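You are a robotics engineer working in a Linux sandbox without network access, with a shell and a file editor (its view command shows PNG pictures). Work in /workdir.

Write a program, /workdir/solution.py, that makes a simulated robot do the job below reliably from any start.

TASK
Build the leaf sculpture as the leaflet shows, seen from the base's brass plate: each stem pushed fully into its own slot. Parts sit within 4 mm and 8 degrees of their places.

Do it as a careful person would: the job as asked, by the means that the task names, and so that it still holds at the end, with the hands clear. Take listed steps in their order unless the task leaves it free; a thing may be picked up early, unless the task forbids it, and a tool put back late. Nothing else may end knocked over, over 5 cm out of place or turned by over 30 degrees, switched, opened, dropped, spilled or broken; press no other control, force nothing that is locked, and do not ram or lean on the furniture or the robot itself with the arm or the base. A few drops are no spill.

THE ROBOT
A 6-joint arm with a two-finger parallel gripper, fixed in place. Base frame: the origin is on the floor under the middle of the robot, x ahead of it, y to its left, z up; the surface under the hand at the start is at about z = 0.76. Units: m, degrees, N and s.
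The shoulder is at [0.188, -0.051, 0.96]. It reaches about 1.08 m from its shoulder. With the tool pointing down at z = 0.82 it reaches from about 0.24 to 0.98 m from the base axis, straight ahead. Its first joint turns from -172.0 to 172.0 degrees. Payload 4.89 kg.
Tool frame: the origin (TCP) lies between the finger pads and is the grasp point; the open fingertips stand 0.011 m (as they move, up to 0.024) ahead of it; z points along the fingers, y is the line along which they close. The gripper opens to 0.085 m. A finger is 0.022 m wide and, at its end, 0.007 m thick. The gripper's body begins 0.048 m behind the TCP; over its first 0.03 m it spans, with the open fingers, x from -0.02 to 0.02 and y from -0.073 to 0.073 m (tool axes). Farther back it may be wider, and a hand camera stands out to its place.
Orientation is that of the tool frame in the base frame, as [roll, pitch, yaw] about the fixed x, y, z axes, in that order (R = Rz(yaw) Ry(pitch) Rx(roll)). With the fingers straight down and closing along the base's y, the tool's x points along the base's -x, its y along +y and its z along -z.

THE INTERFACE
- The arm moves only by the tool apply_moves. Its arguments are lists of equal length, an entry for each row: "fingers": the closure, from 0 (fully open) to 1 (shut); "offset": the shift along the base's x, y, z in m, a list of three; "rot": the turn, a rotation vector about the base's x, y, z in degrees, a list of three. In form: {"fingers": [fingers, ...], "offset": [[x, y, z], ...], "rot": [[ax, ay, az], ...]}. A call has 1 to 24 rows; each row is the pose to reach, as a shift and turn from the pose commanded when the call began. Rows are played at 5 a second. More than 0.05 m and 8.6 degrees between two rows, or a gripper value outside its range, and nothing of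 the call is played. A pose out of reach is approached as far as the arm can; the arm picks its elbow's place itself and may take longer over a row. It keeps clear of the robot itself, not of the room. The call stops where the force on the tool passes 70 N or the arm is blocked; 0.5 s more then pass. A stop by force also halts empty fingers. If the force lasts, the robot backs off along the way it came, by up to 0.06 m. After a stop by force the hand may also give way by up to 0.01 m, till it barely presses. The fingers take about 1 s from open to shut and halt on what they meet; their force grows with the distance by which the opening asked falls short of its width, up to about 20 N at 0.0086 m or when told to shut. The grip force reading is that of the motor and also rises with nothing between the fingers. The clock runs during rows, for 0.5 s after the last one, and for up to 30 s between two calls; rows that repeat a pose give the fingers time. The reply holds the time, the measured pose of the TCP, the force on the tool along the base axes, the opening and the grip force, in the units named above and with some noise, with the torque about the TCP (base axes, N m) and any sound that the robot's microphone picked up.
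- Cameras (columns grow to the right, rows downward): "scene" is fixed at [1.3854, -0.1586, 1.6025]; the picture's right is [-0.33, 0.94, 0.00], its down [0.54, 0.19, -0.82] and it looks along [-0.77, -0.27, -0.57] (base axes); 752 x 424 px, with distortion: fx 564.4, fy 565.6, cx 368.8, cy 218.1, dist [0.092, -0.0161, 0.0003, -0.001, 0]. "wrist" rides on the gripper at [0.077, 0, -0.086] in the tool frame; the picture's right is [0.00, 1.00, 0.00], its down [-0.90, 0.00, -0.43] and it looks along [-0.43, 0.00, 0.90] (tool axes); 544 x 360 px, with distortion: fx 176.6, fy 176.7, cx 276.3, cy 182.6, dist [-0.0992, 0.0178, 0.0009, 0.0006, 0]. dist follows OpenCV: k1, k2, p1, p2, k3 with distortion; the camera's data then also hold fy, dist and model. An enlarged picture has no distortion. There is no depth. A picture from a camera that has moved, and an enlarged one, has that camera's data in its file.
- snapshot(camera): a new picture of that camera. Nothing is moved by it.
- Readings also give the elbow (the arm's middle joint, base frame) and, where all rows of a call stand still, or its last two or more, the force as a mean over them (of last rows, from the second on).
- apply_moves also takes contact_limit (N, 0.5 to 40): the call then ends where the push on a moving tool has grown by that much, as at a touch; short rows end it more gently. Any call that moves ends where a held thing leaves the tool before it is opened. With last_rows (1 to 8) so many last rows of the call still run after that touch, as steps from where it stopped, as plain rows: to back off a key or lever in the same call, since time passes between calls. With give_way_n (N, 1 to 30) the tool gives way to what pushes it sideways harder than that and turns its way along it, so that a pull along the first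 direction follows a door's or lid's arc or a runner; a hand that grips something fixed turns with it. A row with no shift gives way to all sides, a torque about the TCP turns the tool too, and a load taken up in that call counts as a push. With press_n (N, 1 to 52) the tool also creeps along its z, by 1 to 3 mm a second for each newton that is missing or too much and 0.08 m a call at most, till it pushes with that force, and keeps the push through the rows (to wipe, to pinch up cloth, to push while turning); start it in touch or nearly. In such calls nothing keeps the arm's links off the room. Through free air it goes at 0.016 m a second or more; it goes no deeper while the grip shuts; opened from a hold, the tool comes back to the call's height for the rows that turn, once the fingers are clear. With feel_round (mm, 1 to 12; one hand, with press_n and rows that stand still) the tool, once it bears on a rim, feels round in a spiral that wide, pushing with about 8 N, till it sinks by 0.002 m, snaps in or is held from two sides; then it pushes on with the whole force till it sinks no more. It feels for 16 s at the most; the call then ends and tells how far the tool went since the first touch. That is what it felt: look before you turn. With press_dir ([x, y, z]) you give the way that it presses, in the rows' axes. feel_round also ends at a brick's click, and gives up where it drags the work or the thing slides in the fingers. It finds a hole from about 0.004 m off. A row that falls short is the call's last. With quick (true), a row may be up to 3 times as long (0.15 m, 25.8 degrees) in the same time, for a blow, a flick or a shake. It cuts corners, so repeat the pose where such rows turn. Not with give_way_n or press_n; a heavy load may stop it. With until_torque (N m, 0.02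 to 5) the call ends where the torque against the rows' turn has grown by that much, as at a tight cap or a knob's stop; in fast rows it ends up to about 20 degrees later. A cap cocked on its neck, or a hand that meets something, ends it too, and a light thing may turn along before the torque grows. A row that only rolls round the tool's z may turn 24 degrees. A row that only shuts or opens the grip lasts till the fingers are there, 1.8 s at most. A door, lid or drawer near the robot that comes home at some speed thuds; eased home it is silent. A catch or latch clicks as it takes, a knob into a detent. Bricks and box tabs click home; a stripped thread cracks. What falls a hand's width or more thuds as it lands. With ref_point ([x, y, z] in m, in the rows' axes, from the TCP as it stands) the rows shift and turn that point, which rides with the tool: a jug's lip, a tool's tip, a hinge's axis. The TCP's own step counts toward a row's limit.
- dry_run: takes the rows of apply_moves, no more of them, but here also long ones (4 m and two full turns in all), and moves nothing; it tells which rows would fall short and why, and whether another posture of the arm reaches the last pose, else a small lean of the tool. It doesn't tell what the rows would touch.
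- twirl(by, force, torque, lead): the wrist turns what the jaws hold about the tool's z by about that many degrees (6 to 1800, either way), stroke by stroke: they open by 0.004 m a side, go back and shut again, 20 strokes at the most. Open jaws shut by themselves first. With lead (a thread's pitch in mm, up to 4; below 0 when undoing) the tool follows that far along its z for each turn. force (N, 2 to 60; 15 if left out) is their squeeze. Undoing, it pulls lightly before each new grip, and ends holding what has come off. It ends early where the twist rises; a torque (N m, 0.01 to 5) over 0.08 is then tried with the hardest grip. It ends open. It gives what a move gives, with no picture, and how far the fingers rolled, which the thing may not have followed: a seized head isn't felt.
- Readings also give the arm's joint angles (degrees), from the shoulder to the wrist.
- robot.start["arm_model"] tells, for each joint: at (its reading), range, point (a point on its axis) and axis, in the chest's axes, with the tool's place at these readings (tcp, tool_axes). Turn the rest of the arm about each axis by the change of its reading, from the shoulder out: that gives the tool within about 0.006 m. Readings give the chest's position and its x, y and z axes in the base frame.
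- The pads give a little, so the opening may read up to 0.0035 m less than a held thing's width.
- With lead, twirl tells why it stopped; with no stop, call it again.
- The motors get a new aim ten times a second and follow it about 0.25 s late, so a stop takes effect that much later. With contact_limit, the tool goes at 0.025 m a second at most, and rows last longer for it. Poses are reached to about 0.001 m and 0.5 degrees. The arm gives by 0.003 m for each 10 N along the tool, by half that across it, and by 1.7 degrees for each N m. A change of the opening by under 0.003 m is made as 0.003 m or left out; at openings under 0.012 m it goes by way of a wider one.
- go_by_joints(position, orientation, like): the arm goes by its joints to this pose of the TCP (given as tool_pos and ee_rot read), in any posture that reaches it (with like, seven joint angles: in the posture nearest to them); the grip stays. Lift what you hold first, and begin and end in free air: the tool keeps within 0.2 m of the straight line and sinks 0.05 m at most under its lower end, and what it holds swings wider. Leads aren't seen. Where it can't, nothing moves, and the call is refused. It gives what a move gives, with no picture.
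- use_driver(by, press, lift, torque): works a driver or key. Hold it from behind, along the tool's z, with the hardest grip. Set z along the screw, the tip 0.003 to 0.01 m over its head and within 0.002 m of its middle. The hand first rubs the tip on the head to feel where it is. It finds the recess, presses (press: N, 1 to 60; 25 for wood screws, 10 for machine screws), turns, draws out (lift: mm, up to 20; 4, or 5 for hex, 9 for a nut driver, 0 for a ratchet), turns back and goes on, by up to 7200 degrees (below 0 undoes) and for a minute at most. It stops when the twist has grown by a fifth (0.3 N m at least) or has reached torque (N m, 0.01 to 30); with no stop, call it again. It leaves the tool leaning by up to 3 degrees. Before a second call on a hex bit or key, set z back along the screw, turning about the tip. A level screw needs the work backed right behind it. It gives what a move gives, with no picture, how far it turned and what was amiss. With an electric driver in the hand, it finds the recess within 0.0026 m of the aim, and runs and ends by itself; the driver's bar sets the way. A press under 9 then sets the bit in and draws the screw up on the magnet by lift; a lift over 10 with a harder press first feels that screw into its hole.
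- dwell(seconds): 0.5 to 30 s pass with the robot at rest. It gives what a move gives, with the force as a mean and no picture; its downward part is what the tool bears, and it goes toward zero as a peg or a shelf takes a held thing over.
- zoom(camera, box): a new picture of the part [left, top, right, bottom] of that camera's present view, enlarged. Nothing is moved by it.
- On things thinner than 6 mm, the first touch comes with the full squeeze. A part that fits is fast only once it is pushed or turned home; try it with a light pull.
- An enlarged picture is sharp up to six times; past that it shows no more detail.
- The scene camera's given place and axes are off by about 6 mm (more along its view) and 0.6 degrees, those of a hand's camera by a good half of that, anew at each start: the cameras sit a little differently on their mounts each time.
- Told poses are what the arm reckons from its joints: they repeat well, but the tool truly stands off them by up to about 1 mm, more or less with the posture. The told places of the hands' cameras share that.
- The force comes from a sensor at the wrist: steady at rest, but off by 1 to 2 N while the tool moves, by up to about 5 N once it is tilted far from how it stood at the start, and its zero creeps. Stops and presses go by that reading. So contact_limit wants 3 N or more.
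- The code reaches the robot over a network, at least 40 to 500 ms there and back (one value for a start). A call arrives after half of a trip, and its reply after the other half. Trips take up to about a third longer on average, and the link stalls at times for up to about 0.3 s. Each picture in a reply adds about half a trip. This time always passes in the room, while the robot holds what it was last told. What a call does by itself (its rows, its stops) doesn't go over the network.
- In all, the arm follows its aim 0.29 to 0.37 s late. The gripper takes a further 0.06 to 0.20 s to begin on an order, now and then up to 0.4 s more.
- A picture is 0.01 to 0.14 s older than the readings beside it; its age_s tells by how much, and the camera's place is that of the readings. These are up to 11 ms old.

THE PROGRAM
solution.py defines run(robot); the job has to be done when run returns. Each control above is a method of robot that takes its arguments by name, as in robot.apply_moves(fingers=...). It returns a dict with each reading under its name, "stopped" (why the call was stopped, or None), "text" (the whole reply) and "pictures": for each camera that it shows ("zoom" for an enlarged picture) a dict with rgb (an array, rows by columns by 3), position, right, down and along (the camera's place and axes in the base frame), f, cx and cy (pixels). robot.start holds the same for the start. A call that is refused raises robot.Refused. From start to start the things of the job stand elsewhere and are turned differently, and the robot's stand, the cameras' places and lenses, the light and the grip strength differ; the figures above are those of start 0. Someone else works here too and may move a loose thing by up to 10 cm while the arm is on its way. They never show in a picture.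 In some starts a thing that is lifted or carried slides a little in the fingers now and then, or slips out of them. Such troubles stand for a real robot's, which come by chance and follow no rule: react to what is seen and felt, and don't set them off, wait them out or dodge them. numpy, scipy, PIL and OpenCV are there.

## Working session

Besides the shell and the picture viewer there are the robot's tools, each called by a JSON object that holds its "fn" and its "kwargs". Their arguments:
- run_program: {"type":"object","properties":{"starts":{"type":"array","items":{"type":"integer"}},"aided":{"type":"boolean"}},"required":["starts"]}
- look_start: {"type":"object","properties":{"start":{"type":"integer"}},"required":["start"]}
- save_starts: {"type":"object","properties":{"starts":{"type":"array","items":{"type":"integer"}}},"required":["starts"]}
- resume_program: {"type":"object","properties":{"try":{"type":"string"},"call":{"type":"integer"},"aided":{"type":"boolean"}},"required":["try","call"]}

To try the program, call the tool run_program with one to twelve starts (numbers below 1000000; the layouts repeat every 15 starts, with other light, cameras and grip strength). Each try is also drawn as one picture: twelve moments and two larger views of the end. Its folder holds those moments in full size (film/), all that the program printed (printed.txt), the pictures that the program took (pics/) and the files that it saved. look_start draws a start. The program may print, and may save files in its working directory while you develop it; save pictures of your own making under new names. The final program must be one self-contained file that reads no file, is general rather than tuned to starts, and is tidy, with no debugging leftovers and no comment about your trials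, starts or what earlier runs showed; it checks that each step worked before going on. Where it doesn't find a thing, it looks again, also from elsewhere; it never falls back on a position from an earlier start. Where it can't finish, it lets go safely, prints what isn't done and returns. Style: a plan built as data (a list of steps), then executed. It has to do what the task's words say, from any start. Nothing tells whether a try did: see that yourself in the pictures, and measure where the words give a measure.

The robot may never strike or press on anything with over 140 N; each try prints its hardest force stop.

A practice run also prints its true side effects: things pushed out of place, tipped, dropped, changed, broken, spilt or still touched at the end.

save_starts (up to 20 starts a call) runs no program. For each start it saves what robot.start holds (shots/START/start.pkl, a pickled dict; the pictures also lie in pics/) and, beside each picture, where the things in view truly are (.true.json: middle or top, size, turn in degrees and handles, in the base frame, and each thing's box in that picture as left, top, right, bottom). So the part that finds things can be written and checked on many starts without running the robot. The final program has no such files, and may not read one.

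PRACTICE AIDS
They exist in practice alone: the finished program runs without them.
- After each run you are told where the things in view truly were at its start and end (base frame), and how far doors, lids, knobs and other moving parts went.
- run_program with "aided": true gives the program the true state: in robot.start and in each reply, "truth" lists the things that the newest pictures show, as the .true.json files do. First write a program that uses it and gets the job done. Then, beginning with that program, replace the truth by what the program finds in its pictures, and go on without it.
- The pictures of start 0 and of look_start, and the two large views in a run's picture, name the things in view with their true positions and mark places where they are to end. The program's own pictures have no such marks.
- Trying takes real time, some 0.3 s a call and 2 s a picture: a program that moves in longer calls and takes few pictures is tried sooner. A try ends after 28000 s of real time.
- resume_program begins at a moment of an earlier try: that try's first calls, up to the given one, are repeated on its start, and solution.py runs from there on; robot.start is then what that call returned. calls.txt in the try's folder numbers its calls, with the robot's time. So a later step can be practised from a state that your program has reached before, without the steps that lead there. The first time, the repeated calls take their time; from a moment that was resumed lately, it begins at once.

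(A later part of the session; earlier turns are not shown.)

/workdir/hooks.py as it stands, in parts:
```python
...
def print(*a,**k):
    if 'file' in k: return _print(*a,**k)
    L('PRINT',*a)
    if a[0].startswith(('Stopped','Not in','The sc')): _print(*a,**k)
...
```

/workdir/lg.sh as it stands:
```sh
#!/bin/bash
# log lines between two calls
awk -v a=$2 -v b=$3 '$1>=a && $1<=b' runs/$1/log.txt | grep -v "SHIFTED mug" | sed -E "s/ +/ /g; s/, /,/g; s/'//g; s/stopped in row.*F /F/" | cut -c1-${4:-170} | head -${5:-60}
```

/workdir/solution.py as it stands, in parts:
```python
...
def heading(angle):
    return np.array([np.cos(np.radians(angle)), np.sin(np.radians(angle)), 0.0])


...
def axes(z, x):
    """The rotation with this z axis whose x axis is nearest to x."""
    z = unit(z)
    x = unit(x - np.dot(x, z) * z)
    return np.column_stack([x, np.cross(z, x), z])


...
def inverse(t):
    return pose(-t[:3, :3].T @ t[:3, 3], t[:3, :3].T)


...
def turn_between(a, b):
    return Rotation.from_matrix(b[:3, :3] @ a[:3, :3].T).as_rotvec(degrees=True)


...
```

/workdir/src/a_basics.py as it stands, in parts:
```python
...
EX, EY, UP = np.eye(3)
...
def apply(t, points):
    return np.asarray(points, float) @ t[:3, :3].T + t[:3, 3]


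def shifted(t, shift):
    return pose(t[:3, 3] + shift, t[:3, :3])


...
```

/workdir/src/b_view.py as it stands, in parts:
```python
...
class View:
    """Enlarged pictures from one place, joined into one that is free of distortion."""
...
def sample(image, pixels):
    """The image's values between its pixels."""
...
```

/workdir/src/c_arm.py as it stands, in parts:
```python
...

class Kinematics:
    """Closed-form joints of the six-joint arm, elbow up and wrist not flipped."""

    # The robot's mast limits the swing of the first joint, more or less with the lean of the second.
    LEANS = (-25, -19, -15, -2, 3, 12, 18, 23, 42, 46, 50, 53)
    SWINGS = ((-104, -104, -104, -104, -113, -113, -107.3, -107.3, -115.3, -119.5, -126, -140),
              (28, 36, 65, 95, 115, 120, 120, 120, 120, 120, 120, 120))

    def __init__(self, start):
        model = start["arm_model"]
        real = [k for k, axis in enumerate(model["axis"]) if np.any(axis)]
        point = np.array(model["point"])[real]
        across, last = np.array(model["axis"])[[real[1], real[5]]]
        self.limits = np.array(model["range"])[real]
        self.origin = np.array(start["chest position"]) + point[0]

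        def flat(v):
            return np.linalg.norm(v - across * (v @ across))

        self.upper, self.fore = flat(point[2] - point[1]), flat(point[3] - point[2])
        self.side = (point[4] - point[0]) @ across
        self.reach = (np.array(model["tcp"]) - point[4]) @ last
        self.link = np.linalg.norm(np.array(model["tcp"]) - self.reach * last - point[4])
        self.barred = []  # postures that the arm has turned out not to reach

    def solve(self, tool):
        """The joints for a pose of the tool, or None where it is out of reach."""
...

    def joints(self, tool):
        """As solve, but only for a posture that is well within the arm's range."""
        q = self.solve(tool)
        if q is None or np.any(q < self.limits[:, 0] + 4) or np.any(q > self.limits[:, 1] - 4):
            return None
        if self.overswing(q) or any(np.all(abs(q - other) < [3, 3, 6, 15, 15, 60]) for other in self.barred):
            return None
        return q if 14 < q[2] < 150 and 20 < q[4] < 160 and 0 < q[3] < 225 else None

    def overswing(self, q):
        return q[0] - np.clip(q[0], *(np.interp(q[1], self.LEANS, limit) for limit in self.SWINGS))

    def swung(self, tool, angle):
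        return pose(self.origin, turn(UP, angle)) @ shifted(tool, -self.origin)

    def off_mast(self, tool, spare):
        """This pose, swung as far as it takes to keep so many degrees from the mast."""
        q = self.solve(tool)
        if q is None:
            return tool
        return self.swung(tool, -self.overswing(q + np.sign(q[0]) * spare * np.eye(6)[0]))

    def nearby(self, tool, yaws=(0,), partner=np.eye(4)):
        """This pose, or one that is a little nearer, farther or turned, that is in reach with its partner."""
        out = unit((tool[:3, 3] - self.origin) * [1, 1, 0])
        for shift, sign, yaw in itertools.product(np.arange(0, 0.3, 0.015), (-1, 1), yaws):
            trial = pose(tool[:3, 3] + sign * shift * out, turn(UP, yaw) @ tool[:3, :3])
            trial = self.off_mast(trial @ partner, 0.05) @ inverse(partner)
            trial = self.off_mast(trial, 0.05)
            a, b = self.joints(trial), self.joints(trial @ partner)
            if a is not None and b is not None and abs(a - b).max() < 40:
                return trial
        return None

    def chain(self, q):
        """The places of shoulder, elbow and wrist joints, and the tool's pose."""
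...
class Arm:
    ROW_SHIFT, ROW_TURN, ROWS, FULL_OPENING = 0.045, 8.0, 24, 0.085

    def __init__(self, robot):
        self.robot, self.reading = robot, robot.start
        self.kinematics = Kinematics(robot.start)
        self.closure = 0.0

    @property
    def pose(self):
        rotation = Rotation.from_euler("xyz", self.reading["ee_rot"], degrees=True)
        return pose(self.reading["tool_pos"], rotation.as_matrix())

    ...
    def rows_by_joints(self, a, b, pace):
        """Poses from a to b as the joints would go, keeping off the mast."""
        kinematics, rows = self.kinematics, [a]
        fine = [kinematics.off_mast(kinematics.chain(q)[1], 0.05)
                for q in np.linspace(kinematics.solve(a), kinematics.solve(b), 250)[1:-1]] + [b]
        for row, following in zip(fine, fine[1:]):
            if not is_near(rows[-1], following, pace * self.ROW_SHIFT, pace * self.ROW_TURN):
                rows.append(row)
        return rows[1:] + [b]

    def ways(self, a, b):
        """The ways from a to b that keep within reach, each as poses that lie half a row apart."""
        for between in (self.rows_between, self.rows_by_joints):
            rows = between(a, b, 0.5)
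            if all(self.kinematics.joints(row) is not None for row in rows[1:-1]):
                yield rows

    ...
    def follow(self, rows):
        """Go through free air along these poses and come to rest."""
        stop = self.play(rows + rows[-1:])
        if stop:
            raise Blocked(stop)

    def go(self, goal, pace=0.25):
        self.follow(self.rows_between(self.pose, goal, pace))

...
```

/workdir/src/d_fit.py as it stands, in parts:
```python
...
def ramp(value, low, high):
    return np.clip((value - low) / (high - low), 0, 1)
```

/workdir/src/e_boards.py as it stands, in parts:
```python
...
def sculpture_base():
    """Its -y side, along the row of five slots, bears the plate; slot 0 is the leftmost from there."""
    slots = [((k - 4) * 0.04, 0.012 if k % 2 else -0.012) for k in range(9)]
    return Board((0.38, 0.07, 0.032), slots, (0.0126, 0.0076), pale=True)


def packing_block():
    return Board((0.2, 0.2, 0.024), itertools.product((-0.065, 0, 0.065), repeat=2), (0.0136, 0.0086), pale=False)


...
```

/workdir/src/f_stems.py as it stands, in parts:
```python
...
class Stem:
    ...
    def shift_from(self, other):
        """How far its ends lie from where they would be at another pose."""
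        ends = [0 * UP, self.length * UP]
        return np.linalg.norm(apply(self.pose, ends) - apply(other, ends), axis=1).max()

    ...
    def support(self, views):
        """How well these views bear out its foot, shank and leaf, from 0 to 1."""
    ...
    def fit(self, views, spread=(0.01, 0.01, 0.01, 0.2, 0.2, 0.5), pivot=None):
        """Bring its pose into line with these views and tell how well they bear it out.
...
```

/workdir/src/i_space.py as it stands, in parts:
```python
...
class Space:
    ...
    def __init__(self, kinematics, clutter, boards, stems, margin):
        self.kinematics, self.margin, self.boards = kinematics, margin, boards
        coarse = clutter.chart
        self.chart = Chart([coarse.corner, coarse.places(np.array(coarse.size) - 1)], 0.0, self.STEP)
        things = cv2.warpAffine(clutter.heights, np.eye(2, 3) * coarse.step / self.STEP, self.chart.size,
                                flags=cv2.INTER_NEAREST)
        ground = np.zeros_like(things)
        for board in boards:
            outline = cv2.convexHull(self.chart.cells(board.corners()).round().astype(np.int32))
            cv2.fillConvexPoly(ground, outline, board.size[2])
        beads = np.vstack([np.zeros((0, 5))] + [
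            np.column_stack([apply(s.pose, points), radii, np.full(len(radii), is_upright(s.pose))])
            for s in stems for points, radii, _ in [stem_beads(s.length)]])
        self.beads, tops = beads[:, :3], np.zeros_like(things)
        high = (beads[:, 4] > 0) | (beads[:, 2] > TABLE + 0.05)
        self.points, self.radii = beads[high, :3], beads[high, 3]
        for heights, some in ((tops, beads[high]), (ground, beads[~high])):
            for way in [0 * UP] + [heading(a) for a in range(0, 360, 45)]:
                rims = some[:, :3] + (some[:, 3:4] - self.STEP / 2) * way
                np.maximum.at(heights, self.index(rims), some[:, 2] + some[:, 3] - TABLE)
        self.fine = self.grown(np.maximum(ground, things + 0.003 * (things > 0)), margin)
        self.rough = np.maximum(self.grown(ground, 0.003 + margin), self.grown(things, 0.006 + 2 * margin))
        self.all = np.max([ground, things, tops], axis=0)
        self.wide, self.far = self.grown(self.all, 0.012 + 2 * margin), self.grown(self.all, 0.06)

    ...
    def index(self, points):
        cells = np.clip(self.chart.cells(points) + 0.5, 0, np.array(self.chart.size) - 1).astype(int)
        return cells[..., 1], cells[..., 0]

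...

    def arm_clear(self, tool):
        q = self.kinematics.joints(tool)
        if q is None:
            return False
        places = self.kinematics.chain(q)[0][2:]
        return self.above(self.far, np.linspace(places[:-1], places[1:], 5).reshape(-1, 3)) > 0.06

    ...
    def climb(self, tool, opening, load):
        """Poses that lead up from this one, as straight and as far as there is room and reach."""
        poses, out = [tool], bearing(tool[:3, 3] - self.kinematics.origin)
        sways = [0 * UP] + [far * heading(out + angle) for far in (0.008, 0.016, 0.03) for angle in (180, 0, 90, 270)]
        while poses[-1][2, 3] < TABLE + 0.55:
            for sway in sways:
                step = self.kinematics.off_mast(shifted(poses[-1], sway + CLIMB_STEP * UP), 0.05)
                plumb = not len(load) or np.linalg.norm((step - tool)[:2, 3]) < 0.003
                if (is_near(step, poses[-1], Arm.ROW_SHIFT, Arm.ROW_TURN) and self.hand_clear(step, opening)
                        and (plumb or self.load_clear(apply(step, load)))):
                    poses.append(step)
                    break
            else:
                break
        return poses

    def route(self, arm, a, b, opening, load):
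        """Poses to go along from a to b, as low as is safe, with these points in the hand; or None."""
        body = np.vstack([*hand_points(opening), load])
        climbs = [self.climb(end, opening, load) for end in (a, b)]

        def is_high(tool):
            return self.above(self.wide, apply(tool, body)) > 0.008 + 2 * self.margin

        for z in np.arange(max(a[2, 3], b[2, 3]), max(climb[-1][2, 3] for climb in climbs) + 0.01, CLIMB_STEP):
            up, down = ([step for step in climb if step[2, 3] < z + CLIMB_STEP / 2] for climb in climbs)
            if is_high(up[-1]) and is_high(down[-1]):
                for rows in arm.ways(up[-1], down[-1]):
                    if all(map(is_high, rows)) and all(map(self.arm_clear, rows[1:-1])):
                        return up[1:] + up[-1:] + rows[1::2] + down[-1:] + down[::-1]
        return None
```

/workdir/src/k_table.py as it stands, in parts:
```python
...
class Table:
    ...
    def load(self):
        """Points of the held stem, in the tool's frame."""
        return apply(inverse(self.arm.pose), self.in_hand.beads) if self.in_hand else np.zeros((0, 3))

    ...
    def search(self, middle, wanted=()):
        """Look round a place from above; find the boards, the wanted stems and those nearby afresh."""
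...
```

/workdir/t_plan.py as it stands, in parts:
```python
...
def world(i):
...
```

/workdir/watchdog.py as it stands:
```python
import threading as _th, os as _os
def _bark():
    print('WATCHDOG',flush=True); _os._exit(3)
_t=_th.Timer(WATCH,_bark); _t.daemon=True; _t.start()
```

View /workdir/v/a.png

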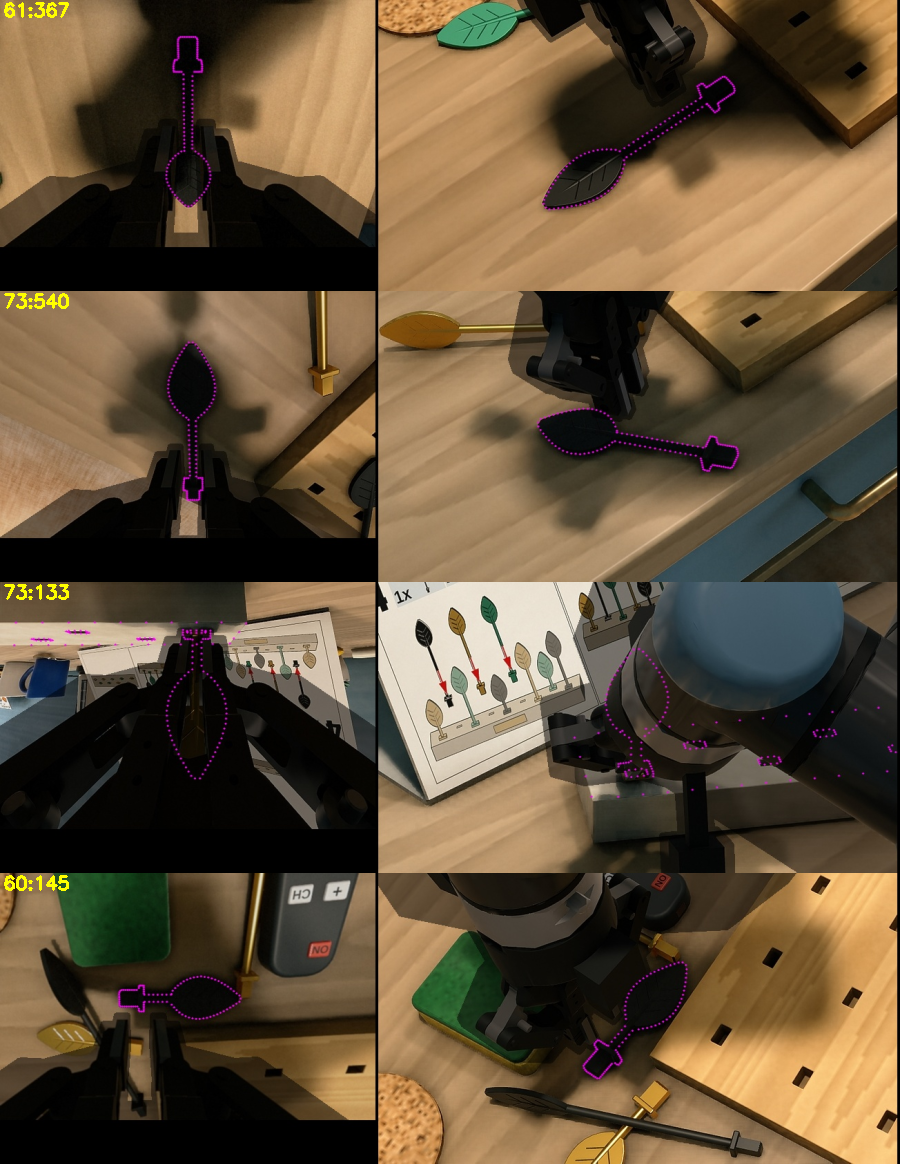

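```bash
cd /workdir; ./lg.sh 021_start73 266 290 150; ./lg.sh 021_start73 421 431 150; ./lg.sh 021_start73 446 465 150; ./lg.sh 021_start61 269 278 150; for r in 60 61 69 73; do echo $r; grep held runs/021_start$r/log.txt | grep -E "err" | python3 -c "
import sys,re,numpy as np
for l in sys.stdin:
    m=re.search(r'foot (\[.*?\]) rot (\[.*?\]) err(\[.*?\])',l)
    if not m: continue
    f,r,e=map(eval,m.groups())
    if np.linalg.norm(f)>2.5 or np.linalg.norm(e)>2.2: print(re.sub(' +',' ',l.strip()).replace(', ',',')[:150])
" | grep -v "medium green held.*n[0-9]* views.*tilt [0-9]/1[0-9]" | head -8; done
```

```text
 266 413.1 fit short green rest True q0.82/0.82 n1 views [0.67,0.91] foot [-0.0,-0.3,-1.6] rot [-0.3,-0.6,-0.6] err[0.9,-0.5,-0.3] tilt 93/93
 266 413.1 MOVE short green (shank,1,0,45,1) G m 0.004 -> hole [0.521,-0.417,0.768] cpu 2.5
 269 421.8 fit short green rest True q0.91/0.91 n1 views [0.84,0.91] foot [0.1,-0.4,0.0] rot [-0.2,-0.0,0.3] err[0.9,-0.5,-0.5] tilt 93/93
 271 428.0 stop F[0.6,2.0,1.8] w 0.018
 271 428.0 feel True short of far [-0.3,-0.5,2.1] low z -0.0 F [0.6,2.0,1.8]
 273 431.2 grip 0.0 -> 0.006 21.6
 274 433.0 stop F[0.2,2.1,0.9] w 0.0
 274 433.0 PRINT short green stem: stopped in row 5: the held thing left the tool; the commanded pose is now the measured one
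 274 433.0 SEARCH [0.373,-0.471,0.804]
 290 457.2 reg 0.96 moved [-0.2,-0.6] views [[0.1,-0.0,0.1],[-0.2,0.0,0.2]] err[0.8,-0.6] yaw 146.8/147.0
 290 457.2 reg 0.95 moved [-0.0,-0.1] views [[-0.1,0.2,-0.3],[0.1,0.2,-0.1]] err[0.9,0.2] yaw -180.0/-180.0
 290 457.2 base err[0.8,-0.6] yaw 146.8/147.0 block err[0.9,0.2] yaw -180.0/-180.0 cpu 3 rss 610
 290 457.2 short gold q0.79 err[0.2,-0.2,-0.0] tilt 1/0 HOME
 290 457.2 short green q0.93 err[1.3,0.5,-0.1] tilt 93/93 
 290 457.2 short black q0.74 err[0.4,-0.7,-0.1] tilt 1/0 HOME
 290 457.2 medium gold q0.74 err[1.3,0.0,0.7] tilt 103/103 
 290 457.2 medium green q0.88 err[0.8,0.6,0.1] tilt 92/92 
 290 457.2 medium black q0.71 err[0.9,0.2,-0.1] tilt 92/92 
 290 457.2 tall gold q0.81 err[1.0,0.7,0.6] tilt 86/86 
 290 457.2 tall green q0.89 err[1.0,-0.1,0.6] tilt 89/89 
 290 457.2 tall black q0.81 err[1.3,-0.1,0.6] tilt 90/90 
 290 457.2 MOVE short green (shank,1,0,45,1) G m 0.004 -> hole [0.521,-0.417,0.768] cpu 2.5
 421 704.1 grip 0.0 -> 0.006 21.9
 424 706.1 fit medium gold held True q0.82/0.82 n2 views [0.76,0.76] foot [-0.5,-0.0,-0.3] rot [-0.2,0.3,0.2] err[0.4,-0.2,-0.1] tilt 92/92
 430 715.1 reg 0.93 moved [0.2,0.4] views [[0.1,0.2,-0.2],[-0.1,-0.3,0.3]] err[0.2,-0.9] yaw 147.0/147.0
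 430 715.1 fit medium gold held True q0.89/0.89 n2 views [0.79,0.84] foot [-0.2,0.5,-0.0] rot [0.2,0.0,-1.5] err[0.0,-0.8,0.3] tilt 0/0
 430 715.1 PRINT medium gold stem: held so,the stem cant be put into its hole
 447 751.5 fit medium gold held True q0.65/0.65 n2 views [0.6,0.67] foot [0.7,-0.3,0.0] rot [-0.1,-0.5,-0.4] err[1.1,-0.4,-0.2] tilt 92/92
 453 761.0 reg 0.93 moved [-0.1,-0.1] views [[0.1,0.3,-0.5],[-0.1,-0.3,0.4]] err[0.2,-1.0] yaw 146.9/147.0
 453 761.0 fit medium gold held True q0.77/0.77 n2 views [0.62,0.75] foot [0.9,-0.3,0.5] rot [-0.4,-0.5,-3.7] err[0.4,-1.2,0.8] tilt 0/0
 458 764.8 reg 0.94 moved [-0.0,-0.1] views [[0.1,0.4,-0.6],[-0.1,-0.3,0.4]] err[0.1,-1.1] yaw 147.0/147.0
 458 764.8 fit medium gold held True q0.80/0.80 n2 views [0.59,0.78] foot [0.8,-0.6,0.7] rot [-0.0,-0.3,-0.9] err[0.5,0.5,1.3] tilt 0/0
 460 771.1 feel False short of far [0.7,-0.1,-0.4] low z 53.8 F [2.1,1.0,-1.8]
 461 774.0 stop F[1.9,1.5,-1.5] w 0.006
 461 774.0 feel True short of far [0.3,0.7,6.1] low z 41.5 F [1.9,1.5,-1.5]
 464 774.0 reg 0.76 moved [0.1,0.1] views [[0.1,0.3,-0.7],[-0.1,-0.3,0.4]] err[0.3,-1.0] yaw 147.0/147.0
 464 774.0 fit medium gold held True q0.30/0.53 n64 views [0.38,0.46] foot [0.0,-0.7,2.3] rot [0.1,-0.1,-5.9] err[1.6,0.5,1.9] tilt 1/0
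 465 780.5 PRINT medium gold stem: held so,the stem cant be put into its hole
 269 381.0 grip 0.0 -> 0.006 35.2
 272 382.9 fit medium green held True q0.80/0.89 n2 views [0.8,0.44] foot [0.7,-0.7,-0.6] rot [-2.0,-0.5,-1.3] err[0.1,0.7,0.6] tilt 94/94
 278 391.5 reg 0.94 moved [0.0,0.1] views [[-0.2,0.1,-0.1],[0.2,-0.1,-0.1]] err[-0.4,0.8] yaw -27.3/-27.0
 278 391.5 fit medium green held True q0.95/0.96 n2 views [0.79,0.96] foot [-0.1,-0.6,0.6] rot [-0.8,-0.1,-1.9] err[-0.0,0.4,0.7] tilt 1/1
 278 391.5 PRINT medium green stem: held so,the stem cant be put into its hole
60
122 147.9 fit short green held True q0.70/0.70 n2 views [0.49,0.65] foot [-1.0,-0.8,0.6] rot [-0.3,0.3,1.6] err[1.0,2.3,1.0] tilt 95/93
186 266.6 fit short black held True q0.30/0.61 n2 views [0.0,0.61] foot [0.1,-2.5,-0.9] rot [-4.3,-0.2,-4.5] err[-0.6,0.8,-0.4] tilt 1/0
261 395.6 fit short gold held True q0.55/0.65 n6 views [0.49,0.61] foot [0.4,-1.5,1.1] rot [-5.2,0.6,-2.4] err[1.0,1.1,-2.1] tilt 100/93
267 412.1 fit short gold held True q0.92/0.92 n2 views [0.66,0.89] foot [1.0,4.7,-0.5] rot [5.7,-0.8,1.1] err[0.8,1.6,0.7] tilt 6/7
270 415.0 fit short gold held True q0.89/0.89 n2 views [0.66,0.87] foot [0.8,4.2,-0.4] rot [5.6,-0.9,0.9] err[-0.1,1.5,0.4] tilt 0/0
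275 422.3 fit short gold held True q0.68/0.74 n2 views [0.0,0.68] foot [0.4,3.7,-0.1] rot [4.6,-0.5,1.1] err[0.6,1.1,0.5] tilt 1/0
324 508.8 fit medium green held True q0.47/0.55 n5 views [0.55,0.0] foot [-8.1,-0.7,-3.3] rot [-0.5,6.1,-2.6] err[-0.7,0.6,-4.0] tilt 5/0
328 511.6 fit medium green held True q0.46/0.52 n64 views [0.46,0.0] foot [0.4,0.7,-0.1] rot [0.3,-0.2,0.7] err[0.0,-0.2,-3.8] tilt 0/5
61
135 159.5 fit short gold held True q0.71/0.72 n2 views [0.83,0.58] foot [-4.3,0.5,-3.5] rot [0.2,1.4,-0.1] err[-0.2,0.5,1.1] tilt 2/2
139 161.9 fit short gold held True q0.73/0.74 n2 views [0.85,0.62] foot [-4.2,0.6,-3.6] rot [0.3,1.2,-0.2] err[-0.1,0.7,0.9] tilt 0/0
144 169.5 fit short gold held True q0.69/0.71 n2 views [0.8,0.53] foot [-3.8,0.6,-3.3] rot [0.1,1.1,-0.4] err[0.3,0.5,1.0] tilt 0/1
202 270.0 fit short black held True q0.60/0.60 n2 views [0.55,0.61] foot [1.2,-2.4,0.1] rot [-0.4,0.2,-13.1] err[0.9,0.8,1.0] tilt 86/88
219 298.9 fit short black held True q0.46/0.46 n64 views [0.43,0.48] foot [0.5,-3.3,-0.0] rot [-1.5,-0.2,1.5] err[-0.4,0.6,1.4] tilt 93/93
227 309.3 fit short black held True q0.62/0.71 n2 views [0.62,0.53] foot [0.5,-3.2,1.0] rot [-2.0,-0.3,4.2] err[0.6,0.4,0.6] tilt 0/0
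353 510.9 fit medium gold held True q0.66/0.70 n2 views [0.46,0.74] foot [0.9,-2.2,1.0] rot [-3.8,-0.9,-0.3] err[-0.5,-0.2,0.3] tilt 0/0
359 519.0 fit medium gold held True q0.53/0.53 n64 views [0.16,0.81] foot [0.9,-2.5,1.6] rot [-4.2,-1.1,-0.5] err[-0.8,0.2,0.9] tilt 0/0
69
73
358 587.1 fit medium green held True q0.43/0.73 n2 views [0.78,0.69] foot [-0.5,-3.8,0.1] rot [-12.8,0.7,-6.3] err[1.0,0.9,1.9] tilt 104/105
406 669.3 fit medium gold held True q0.18/0.86 n20 views [0.68,0.87] foot [0.1,-11.4,0.7] rot [-19.6,-0.2,-0.7] err[1.3,0.3,0.3] tilt 123/123
464 774.0 fit medium gold held True q0.30/0.53 n64 views [0.38,0.46] foot [0.0,-0.7,2.3] rot [0.1,-0.1,-5.9] err[1.6,0.5,1.9] tilt 1/0
489 824.7 fit medium gold held True q0.60/0.72 n2 views [0.56,0.74] foot [-0.1,-7.0,0.8] rot [-9.6,0.9,4.4] err[0.4,-0.2,0.6] tilt 10/9
```

```bash
cd /workdir; cat > t_q.py <<'E'
exec(open('t_plan.py').read().split("if __name__")[0])
K=world(9)[0]
for f in ['021_start69/f0414','021_start73/f0430','021_start73/f0464','021_start61/f0278']:
    d=pickle.load(open(glob.glob(f'runs/{f}*')[0],'rb')); T=d['views'][0]['hand'][0]
    print(f)
    for t in (T,shifted(T,-.041*UP),T@pose(-.02*UP),T@pose(-.045*UP),shifted(T@pose(-.03*UP),.04*UP)): q=K.solve(t); print('  ',np.round(t[:3,3],3),np.round(q,1),round(K.overswing(q),1))
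E
python3 t_q.py
```

```text
021_start69/f0414
   [ 0.088 -0.521  0.859] [-108.7   13.4  135.   170.2   76.   -31.8] 0.0
   [ 0.088 -0.521  0.818] [-108.7   20.4  136.1  178.4   76.   -31.8] -1.4
   [ 0.085 -0.512  0.877] [-109.4    9.5  135.5  166.7   75.7  -32.5] 0.0
   [ 0.082 -0.502  0.9  ] [-110.3    4.7  135.8  162.    75.3  -33.4] 0.0
   [ 0.084 -0.508  0.926] [-109.8    1.9  133.2  156.7   75.6  -32.8] 0.0
021_start73/f0430
   [ 0.133 -0.406  0.903] [-86.7   0.6 147.5 177.2 110.3  31.1] 0.0
   [ 0.133 -0.406  0.862] [-86.7  10.1 149.4 188.7 110.3  31.1] 0.0
   [ 0.14  -0.397  0.919] [-85.4  -3.8 147.2 172.1 110.9  32.4] 0.0
   [ 0.148 -0.385  0.94 ] [-83.6  -9.1 146.5 165.6 111.8  34.1] 0.0
   [ 0.143 -0.392  0.967] [-84.7 -12.8 143.7 159.4 111.3  33. ] 0.0
021_start73/f0464
   [ 0.136 -0.406  0.826] [-78.8  27.8 148.3 207.2 124.9  43.6] 0.0
   [ 0.136 -0.406  0.786] [-78.8  38.2 147.4 216.7 124.9  43.6] 0.0
   [ 0.146 -0.395  0.841] [-76.6  23.6 149.  202.4 126.   45.9] 0.0
   [ 0.158 -0.382  0.858] [-73.8  18.1 149.6 195.6 127.4  48.9] 0.0
   [ 0.15  -0.39   0.888] [-75.5  11.3 148.5 188.9 126.6  47.1] 0.0
021_start61/f0278
   [ 0.122 -0.484  0.881] [-103.3   32.1   89.    74.4   81.1 -170.9] 0.0
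   [ 0.122 -0.484  0.84 ] [-103.3   35.1   90.9   79.3   81.1 -170.9] 0.0
   [ 0.115 -0.497  0.895] [-103.6   32.8   85.5   71.6   81.3 -171.1] 0.0
   [ 0.107 -0.513  0.912] [-103.9   33.8   80.9   68.    81.5 -171.3] 0.0
   [ 0.112 -0.503  0.942] [-103.7   30.9   80.9   65.2   81.4 -171.2] 0.0
```

```bash
cd /workdir; cat > ed.py <<'E'
def sub(f,a,b,n=1):
    f=f if '.' in f and not f[1]=='_' or f.startswith('t_') else 'src/'+f
    s=open(f).read(); assert s.count(a)>=1,(f,a); open(f,'w').write(s.replace(a,b,n))
def between(f,a,b,new):
    f=f if '.' in f and not f[1]=='_' or f.startswith('t_') else 'src/'+f
    s=open(f).read(); i=s.index(a); j=s.index(b,i) if b else len(s); open(f,'w').write(s[:i]+new+s[j:])
E
python3 - <<'E'
from ed import *
between('c_arm.py','    # The robot\'s mast','    def __init__(self, start)','''    # The robot's mast limits the swing of the first joint, by the lean of the second and by how far out the wrist is.
    LEAST_BY_LEAN = (12, 18, 23, 42, 46, 50, 53), (-114, -108.1, -108.1, -116.2, -120.4, -127, -140)
    LEAST_BY_WRIST = (0.275, 0.3, 0.32, 0.335, 0.36), (-105.3, -107.6, -110, -114, -140)
    MOST_BY_LEAN = (-25, -19, -15, -2, 3), (29, 37, 66, 96, 118)
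    # The last four joints keep within these angles, clear of straight and of folded postures.
    EASY = np.array([(-180, 180), (-180, 180), (8, 156), (-6, 231), (14, 166), (-180, 180)])

''')
sub('c_arm.py','''        self.limits = np.array(model["range"])[real]
''','''        self.limits = np.clip(np.array(model["range"])[real] + [1, -1], *self.EASY.T[..., None])
''')
between('c_arm.py','    def joints(self','    def swung(','''    def joints(self, tool, spare=0.0):
        """As solve, but only for a posture that is within the arm's range, with some degrees to spare."""
        q = self.solve(tool)
        if q is None or np.any(q < self.limits[:, 0] + 2 * spare) or np.any(q > self.limits[:, 1] - 2 * spare):
            return None
        if self.overswing(q, spare) or any(np.all(abs(q - other) < [3, 3, 6, 15, 15, 60]) for other in self.barred):
            return None
        return q

    def overswing(self, q, spare):
        out = np.sin(np.radians([q[1], q[1] + q[2]])) @ [self.upper, self.fore]
        least = max(np.interp(q[1], *self.LEAST_BY_LEAN), np.interp(out, *self.LEAST_BY_WRIST))
        return q[0] - min(max(q[0], least + spare), np.interp(q[1], *self.MOST_BY_LEAN) - spare)

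''')
between('c_arm.py','    def off_mast(','    def nearby(','''    def off_mast(self, tool, spare=SPARE):
        """This pose, swung as far as it takes to keep some degrees from the mast."""
        q = self.solve(tool)
        return tool if q is None else self.swung(tool, -self.overswing(q, spare + 0.01))

''')
sub('c_arm.py','class Kinematics:','SPARE = 1.0\n\n\nclass Kinematics:')
sub('c_arm.py','''            trial = self.off_mast(trial @ partner, 0.05) @ inverse(partner)
            trial = self.off_mast(trial, 0.05)
            a, b = self.joints(trial), self.joints(trial @ partner)
''','''            trial = self.off_mast(self.off_mast(trial @ partner) @ inverse(partner))
            a, b = self.joints(trial, SPARE), self.joints(trial @ partner, SPARE)
''')
sub('c_arm.py','kinematics.off_mast(kinematics.chain(q)[1], 0.05)','kinematics.off_mast(kinematics.chain(q)[1], 0.3)')
sub('i_space.py','CLIMB_STEP * UP), 0.05)','CLIMB_STEP * UP), self.spare)')
sub('i_space.py','''        self.kinematics, self.margin, self.boards = kinematics, margin, boards
''','''        self.kinematics, self.margin, self.spare, self.boards = kinematics, margin, 700 * margin, boards
''')
sub('i_space.py','''        q = self.kinematics.joints(tool)
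''','''        q = self.kinematics.joints(tool, self.spare)
''')
sub('i_space.py','''    def arm_clear(self, tool):
        q = self.kinematics.joints(tool, self.spare)
''','''    def arm_clear(self, tool, spare=None):
        q = self.kinematics.joints(tool, self.spare if spare is None else spare)
''')
sub('i_space.py','all(map(self.arm_clear, rows[1:-1]))','all(self.arm_clear(row, 0.0) for row in rows[1:-1])')
E
cat > probe.py <<'E'
import re,pickle
def run(robot):
    arm=Arm(robot); K=arm.kinematics
    o=shifted(arm.pose,0.1*UP); arm.go(o,1); arm.follow(next(arm.ways(arm.pose,K.chain(np.array([-70,15,90,105,90,0.]))[1]))); o=arm.pose
    rng=np.random.default_rng(int(abs(robot.start['tool_pos'][0])*1e4)); n=0; bad=[]
    for it in range(400000):
        z=-UP*np.cos(t:=np.radians(rng.uniform(0,92)))+heading(rng.uniform(0,360))*np.sin(t)
        T=pose([rng.uniform(-.2,.9),rng.uniform(-.8,-.3),rng.uniform(.78,1.15)],axes(z,heading(rng.uniform(0,360))))
        T=K.off_mast(T,0); q=K.joints(T)
        if q is None or not (K.overswing(q,.5) and (q[2]>115 or rng.random()<.3) or q[2]>148 or q[3]>210 or q[3]<5 or q[2]<10): continue
        rows=arm.rows_by_joints(o,T,2.0)
        if len(rows)>24 or any(K.joints(r) is None for r in rows): continue
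        try: r=robot.dry_run(fingers=[.8]*len(rows),offset=[(x[:3,3]-o[:3,3]).tolist() for x in rows],rot=[turn_between(o,x).tolist() for x in rows])
        except robot.Refused: continue
        m=re.search(r'\(row (\d+): ([^;)]*); short by ([^;)]*)',r['text']); n+=1
        if m:
            q=K.solve(rows[int(m[1])-1]); bad.append('%s w%.3f %s %s'%(np.round(q).astype(int).tolist(),K.upper*np.sin(np.radians(q[1]))+K.fore*np.sin(np.radians(q[1]+q[2])),m[2][-12:],m[3][:6]))
        if n==400: break
    open('bad.txt','w').write('\n'.join(sorted(bad))+'\n'); print(n,len(bad))
E
(echo "WATCH=600"; cat watchdog.py src/[a-c]*.py probe.py) > solution.py; python3 -m py_compile solution.py
```

```text
(no output)
```

{"fn": "run_program", "kwargs": {"starts": [4], "aided": true}}

```text
start 4: the program ran to its end; ended at 134 s after 402 calls; force stops 0; side effects: none; picture: runs/022_start4/film.png
truly, at the start (base frame, m): sculpture base middle [0.269, -0.406, 0.776], turned 174.0 degrees; short gold leaf stem middle [0.588, -0.312, 0.765], turned -100.0 degrees; short green leaf stem middle [0.847, -0.4, 0.765], turned 93.0 degrees; short black leaf stem middle [0.599, -0.427, 0.787], turned 89.0 degrees; medium gold leaf stem middle [0.685, -0.432, 0.84], turned 174.0 degrees; medium green leaf stem middle [0.833, -0.602, 0.765], turned 15.0 degrees; medium black leaf stem middle [0.737, -0.659, 0.765], turned 165.0 degrees; tall gold leaf stem middle [0.521, -0.553, 0.765], turned -84.0 degrees; tall green leaf stem middle [0.699, -0.381, 0.787], turned -156.0 degrees; tall black leaf stem middle [0.895, -0.462, 0.774], turned -178.0 degrees; teaspoon middle [-0.04, -0.64, 0.767], turned 80.0 degrees; mug middle [-0.16, -0.65, 0.807],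 turned 150.0 degrees; right table drawer middle [0.0, -0.46, 0.65], slid to 0.0 (shut 0.0, open 0.33)
truly, at the end (base frame, m): sculpture base middle [0.269, -0.406, 0.776], turned 174.0 degrees; short gold leaf stem middle [0.588, -0.312, 0.765], turned -100.0 degrees; short green leaf stem middle [0.847, -0.4, 0.765], turned 93.0 degrees; short black leaf stem middle [0.599, -0.427, 0.787], turned 89.0 degrees; medium gold leaf stem middle [0.685, -0.432, 0.84], turned 174.0 degrees; medium green leaf stem middle [0.833, -0.602, 0.765], turned 15.0 degrees; medium black leaf stem middle [0.737, -0.659, 0.765], turned 165.0 degrees; tall gold leaf stem middle [0.521, -0.553, 0.765], turned -84.0 degrees; tall green leaf stem middle [0.699, -0.381, 0.787], turned -156.0 degrees; tall black leaf stem middle [0.895, -0.462, 0.774], turned -178.0 degrees; sculpture leaflet middle [0.397, -0.716, 0.893], turned 179.0 degrees; leaf packing block middle [0.685, -0.432, 0.772], turned 180.0 degrees; television remote middle [0.68, -0.669, 0.772], turned 90.0 degrees
truly, parts that move: right table drawer slides from 0 (shut) to 330 (open) mm: 0 at the start, 0 to 0 on the way, 0 at the end
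400 23
```

```bash
cd /workdir; sed 's/, /,/g' runs/022_start4/bad.txt | head -70
```

```text
[-100,37,106,202,114,140] w0.495 robot's body 0.032 
[-104,-1,125,137,159,140] w0.317 robot's body 0.038 
[-104,-1,136,196,144,116] w0.269 robot's body 0.048 
[-104,1,132,72,20,106] w0.293 robot's body 0.001 
[-105,-6,132,126,98,148] w0.275 robot's body 0.018 
[-106,21,101,46,34,104] w0.482 robot's body 0.004 
[-107,14,119,98,74,147] w0.389 robot's body 0.007 
[-108,10,134,125,59,143] w0.306 robot's body 0.003 
[-108,31,116,94,50,125] w0.431 robot's body 0.003 
[-109,24,123,116,60,137] w0.384 robot's body 0.004 
[-109,26,132,200,70,153] w0.335 robot's body 0.027 
[-110,16,76,89,85,-5] w0.512 robot's body 0.004 
[-110,33,103,110,43,132] w0.503 robot's body 0.003 
[-111,-3,103,81,99,146] w0.366 robot's body 0.02 m
[-111,15,73,48,70,-87] w0.501 robot's body 0.004 
[-111,15,85,88,77,114] w0.495 robot's body 0.007 
[-111,29,124,109,27,-38] w0.384 robot's body 0.004 
[-113,0,122,113,104,145] w0.331 robot's body 0.024 
[-114,0,119,152,104,138] w0.342 robot's body 0.033 
[-114,9,128,128,49,139] w0.335 robot's body 0.003 
[-120,46,43,4,125,90] w0.700 robot's body 0.011 
[-130,51,72,54,64,-65] w0.657 robot's body 0.056 
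[-83,51,101,222,149,124] w0.513 robot's body 0.007 
```

```bash
cd /workdir; python3 - <<'E'
from ed import *
sub('c_arm.py','(12, 18, 23, 42, 46, 50, 53), (-114, -108.1, -108.1, -116.2, -120.4, -127, -140)','(11, 17, 24, 42, 46, 50, 56), (-113.5, -107.5, -107.5, -115.5, -119, -124, -142)')
sub('c_arm.py','(-105.3, -107.6, -110, -114, -140)','(-105, -107, -109.5, -113, -140)')
sub('c_arm.py','0.045, 8.0, 24, 0.085','0.045, 8.0, 22, 0.085')
E
cat > t_fit.py <<'E'
exec(open('dev.py').read())
class Cam: pass
def case(f):
    d=pickle.load(open(f,'rb')); B=(sculpture_base(),packing_block())
    for b,p in zip(B,d['boards']): b.pose=p
    V=[]
    for x in d['views']:
        v=View.__new__(View); v.__dict__.update(x); c=v.camera=Cam(); c.name,c.error,c.table_colour=x['camera']
        v.rgb=cv2.imdecode(x['rgb'],1); v.clear=cv2.imdecode(x['clear'],0); v.framed=cv2.imdecode(x['framed'],0); V.append(v)
    return d,V,Stem(*d['name'].split(),B,d['before'])
def err(s,d): return 1e3*np.linalg.norm(apply(s.pose,UP*s.length/2)-d['truth']['centre'])
if __name__=='__main__':
    rng=np.random.default_rng(0); seen={}
    for f in sorted(glob.glob('runs/02*/f*_rest.pkl')):
        d=pickle.load(open(f,'rb'))
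        if sys.argv[1] not in d['name']: continue
        key=(f.split('/')[1],d['name'],tuple(np.round(d['before'][:3,3],2)))
        seen[key]=seen.get(key,0)+1
        if seen[key]>1: continue
        d,V,s=case(f); sp=(0.002, 0.002, 0.002, 0.03, 0.03, 0.2)
        q=s.fit(V,sp); e=err(s,d); good=s.pose; w=[]
        for k in range(12):
            s.pose=shifted(good,heading(30*k)*rng.uniform(.008,.04)); w.append(s.fit(V,sp)*(s.shift_from(good)>.003))
        print(f[-22:-9],'q%.2f e%.1f wrong %.2f'%(q,e,max(w)),end=' | ')
E
export OMP_NUM_THREADS=1 OPENBLAS_NUM_THREADS=1; python3 t_fit.py black
python3 - <<'E'
from ed import *
between('f_stems.py','        change = np.diff(np.sqrt(sample(view.rgb','    def support(','''        colours = sample(view.rgb, lines) + np.float32(8)
        change = np.diff(np.sqrt(colours + 22), axis=1)
        step = np.linalg.norm(ndimage.uniform_filter1d(change, 7, axis=1), axis=2) * 7
        trust = ramp(within - beyond, 0.15, 0.55) * ramp(step, 0.5, 1.5)
        if self.colour == "black":  # in deep shade the wood is black too, but warmer and still lighter
            red, _, blue = np.moveaxis(ndimage.uniform_filter1d(np.diff(np.log(colours), axis=1), 9, axis=1) * 9, 2, 0)
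            trust = np.maximum(trust, ramp(within, 0.4, 0.8) * ramp(2 * red - blue, 0.2, 0.5))
        return np.linalg.norm(ndimage.gaussian_filter1d(change, 0.7, axis=1), axis=2), trust

''')
E
echo; echo; python3 t_fit.py black
```

```text
start60/f0145 q0.06 e2.4 wrong 0.05 | start60/f0190 q0.45 e1.4 wrong 0.17 | start60/f0214 q0.82 e1.7 wrong 0.19 | start60/f0219 q0.37 e1.0 wrong 0.19 | start60/f0235 q0.51 e1.6 wrong 0.30 | start61/f0195 q0.30 e1.9 wrong 0.14 | start61/f0209 q0.42 e2.0 wrong 0.10 | start61/f0212 q0.51 e1.2 wrong 0.14 | start61/f0243 q0.76 e1.4 wrong 0.18 | start61/f0367 q0.16 e1.4 wrong 0.03 | start69/f0140 q0.77 e0.9 wrong 0.16 | start69/f0162 q0.84 e1.1 wrong 0.28 | start69/f0283 q0.84 e0.8 wrong 0.51 | start69/f0336 q0.75 e1.0 wrong 0.43 | start73/f0225 q0.62 e0.6 wrong 0.06 | start73/f0248 q0.77 e0.6 wrong 0.28 | start73/f0540 q0.09 e0.3 wrong 0.06 | 

start60/f0145 q0.55 e1.3 wrong 0.38 | start60/f0190 q0.64 e1.2 wrong 0.32 | start60/f0214 q0.85 e1.8 wrong 0.26 | start60/f0219 q0.65 e0.3 wrong 0.42 | start60/f0235 q0.86 e1.6 wrong 0.59 | start61/f0195 q0.48 e0.8 wrong 0.26 | start61/f0209 q0.65 e0.8 wrong 0.19 | start61/f0212 q0.67 e0.4 wrong 0.18 | start61/f0243 q0.76 e1.4 wrong 0.23 | start61/f0367 q0.71 e0.7 wrong 0.42 | start69/f0140 q0.84 e1.0 wrong 0.27 | start69/f0162 q0.86 e1.1 wrong 0.31 | start69/f0283 q0.83 e0.8 wrong 0.21 | start69/f0336 q0.70 e0.6 wrong 0.51 | start73/f0225 q0.72 e0.8 wrong 0.12 | start73/f0248 q0.78 e0.7 wrong 0.22 | start73/f0540 q0.88 e1.0 wrong 0.20 | 
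```

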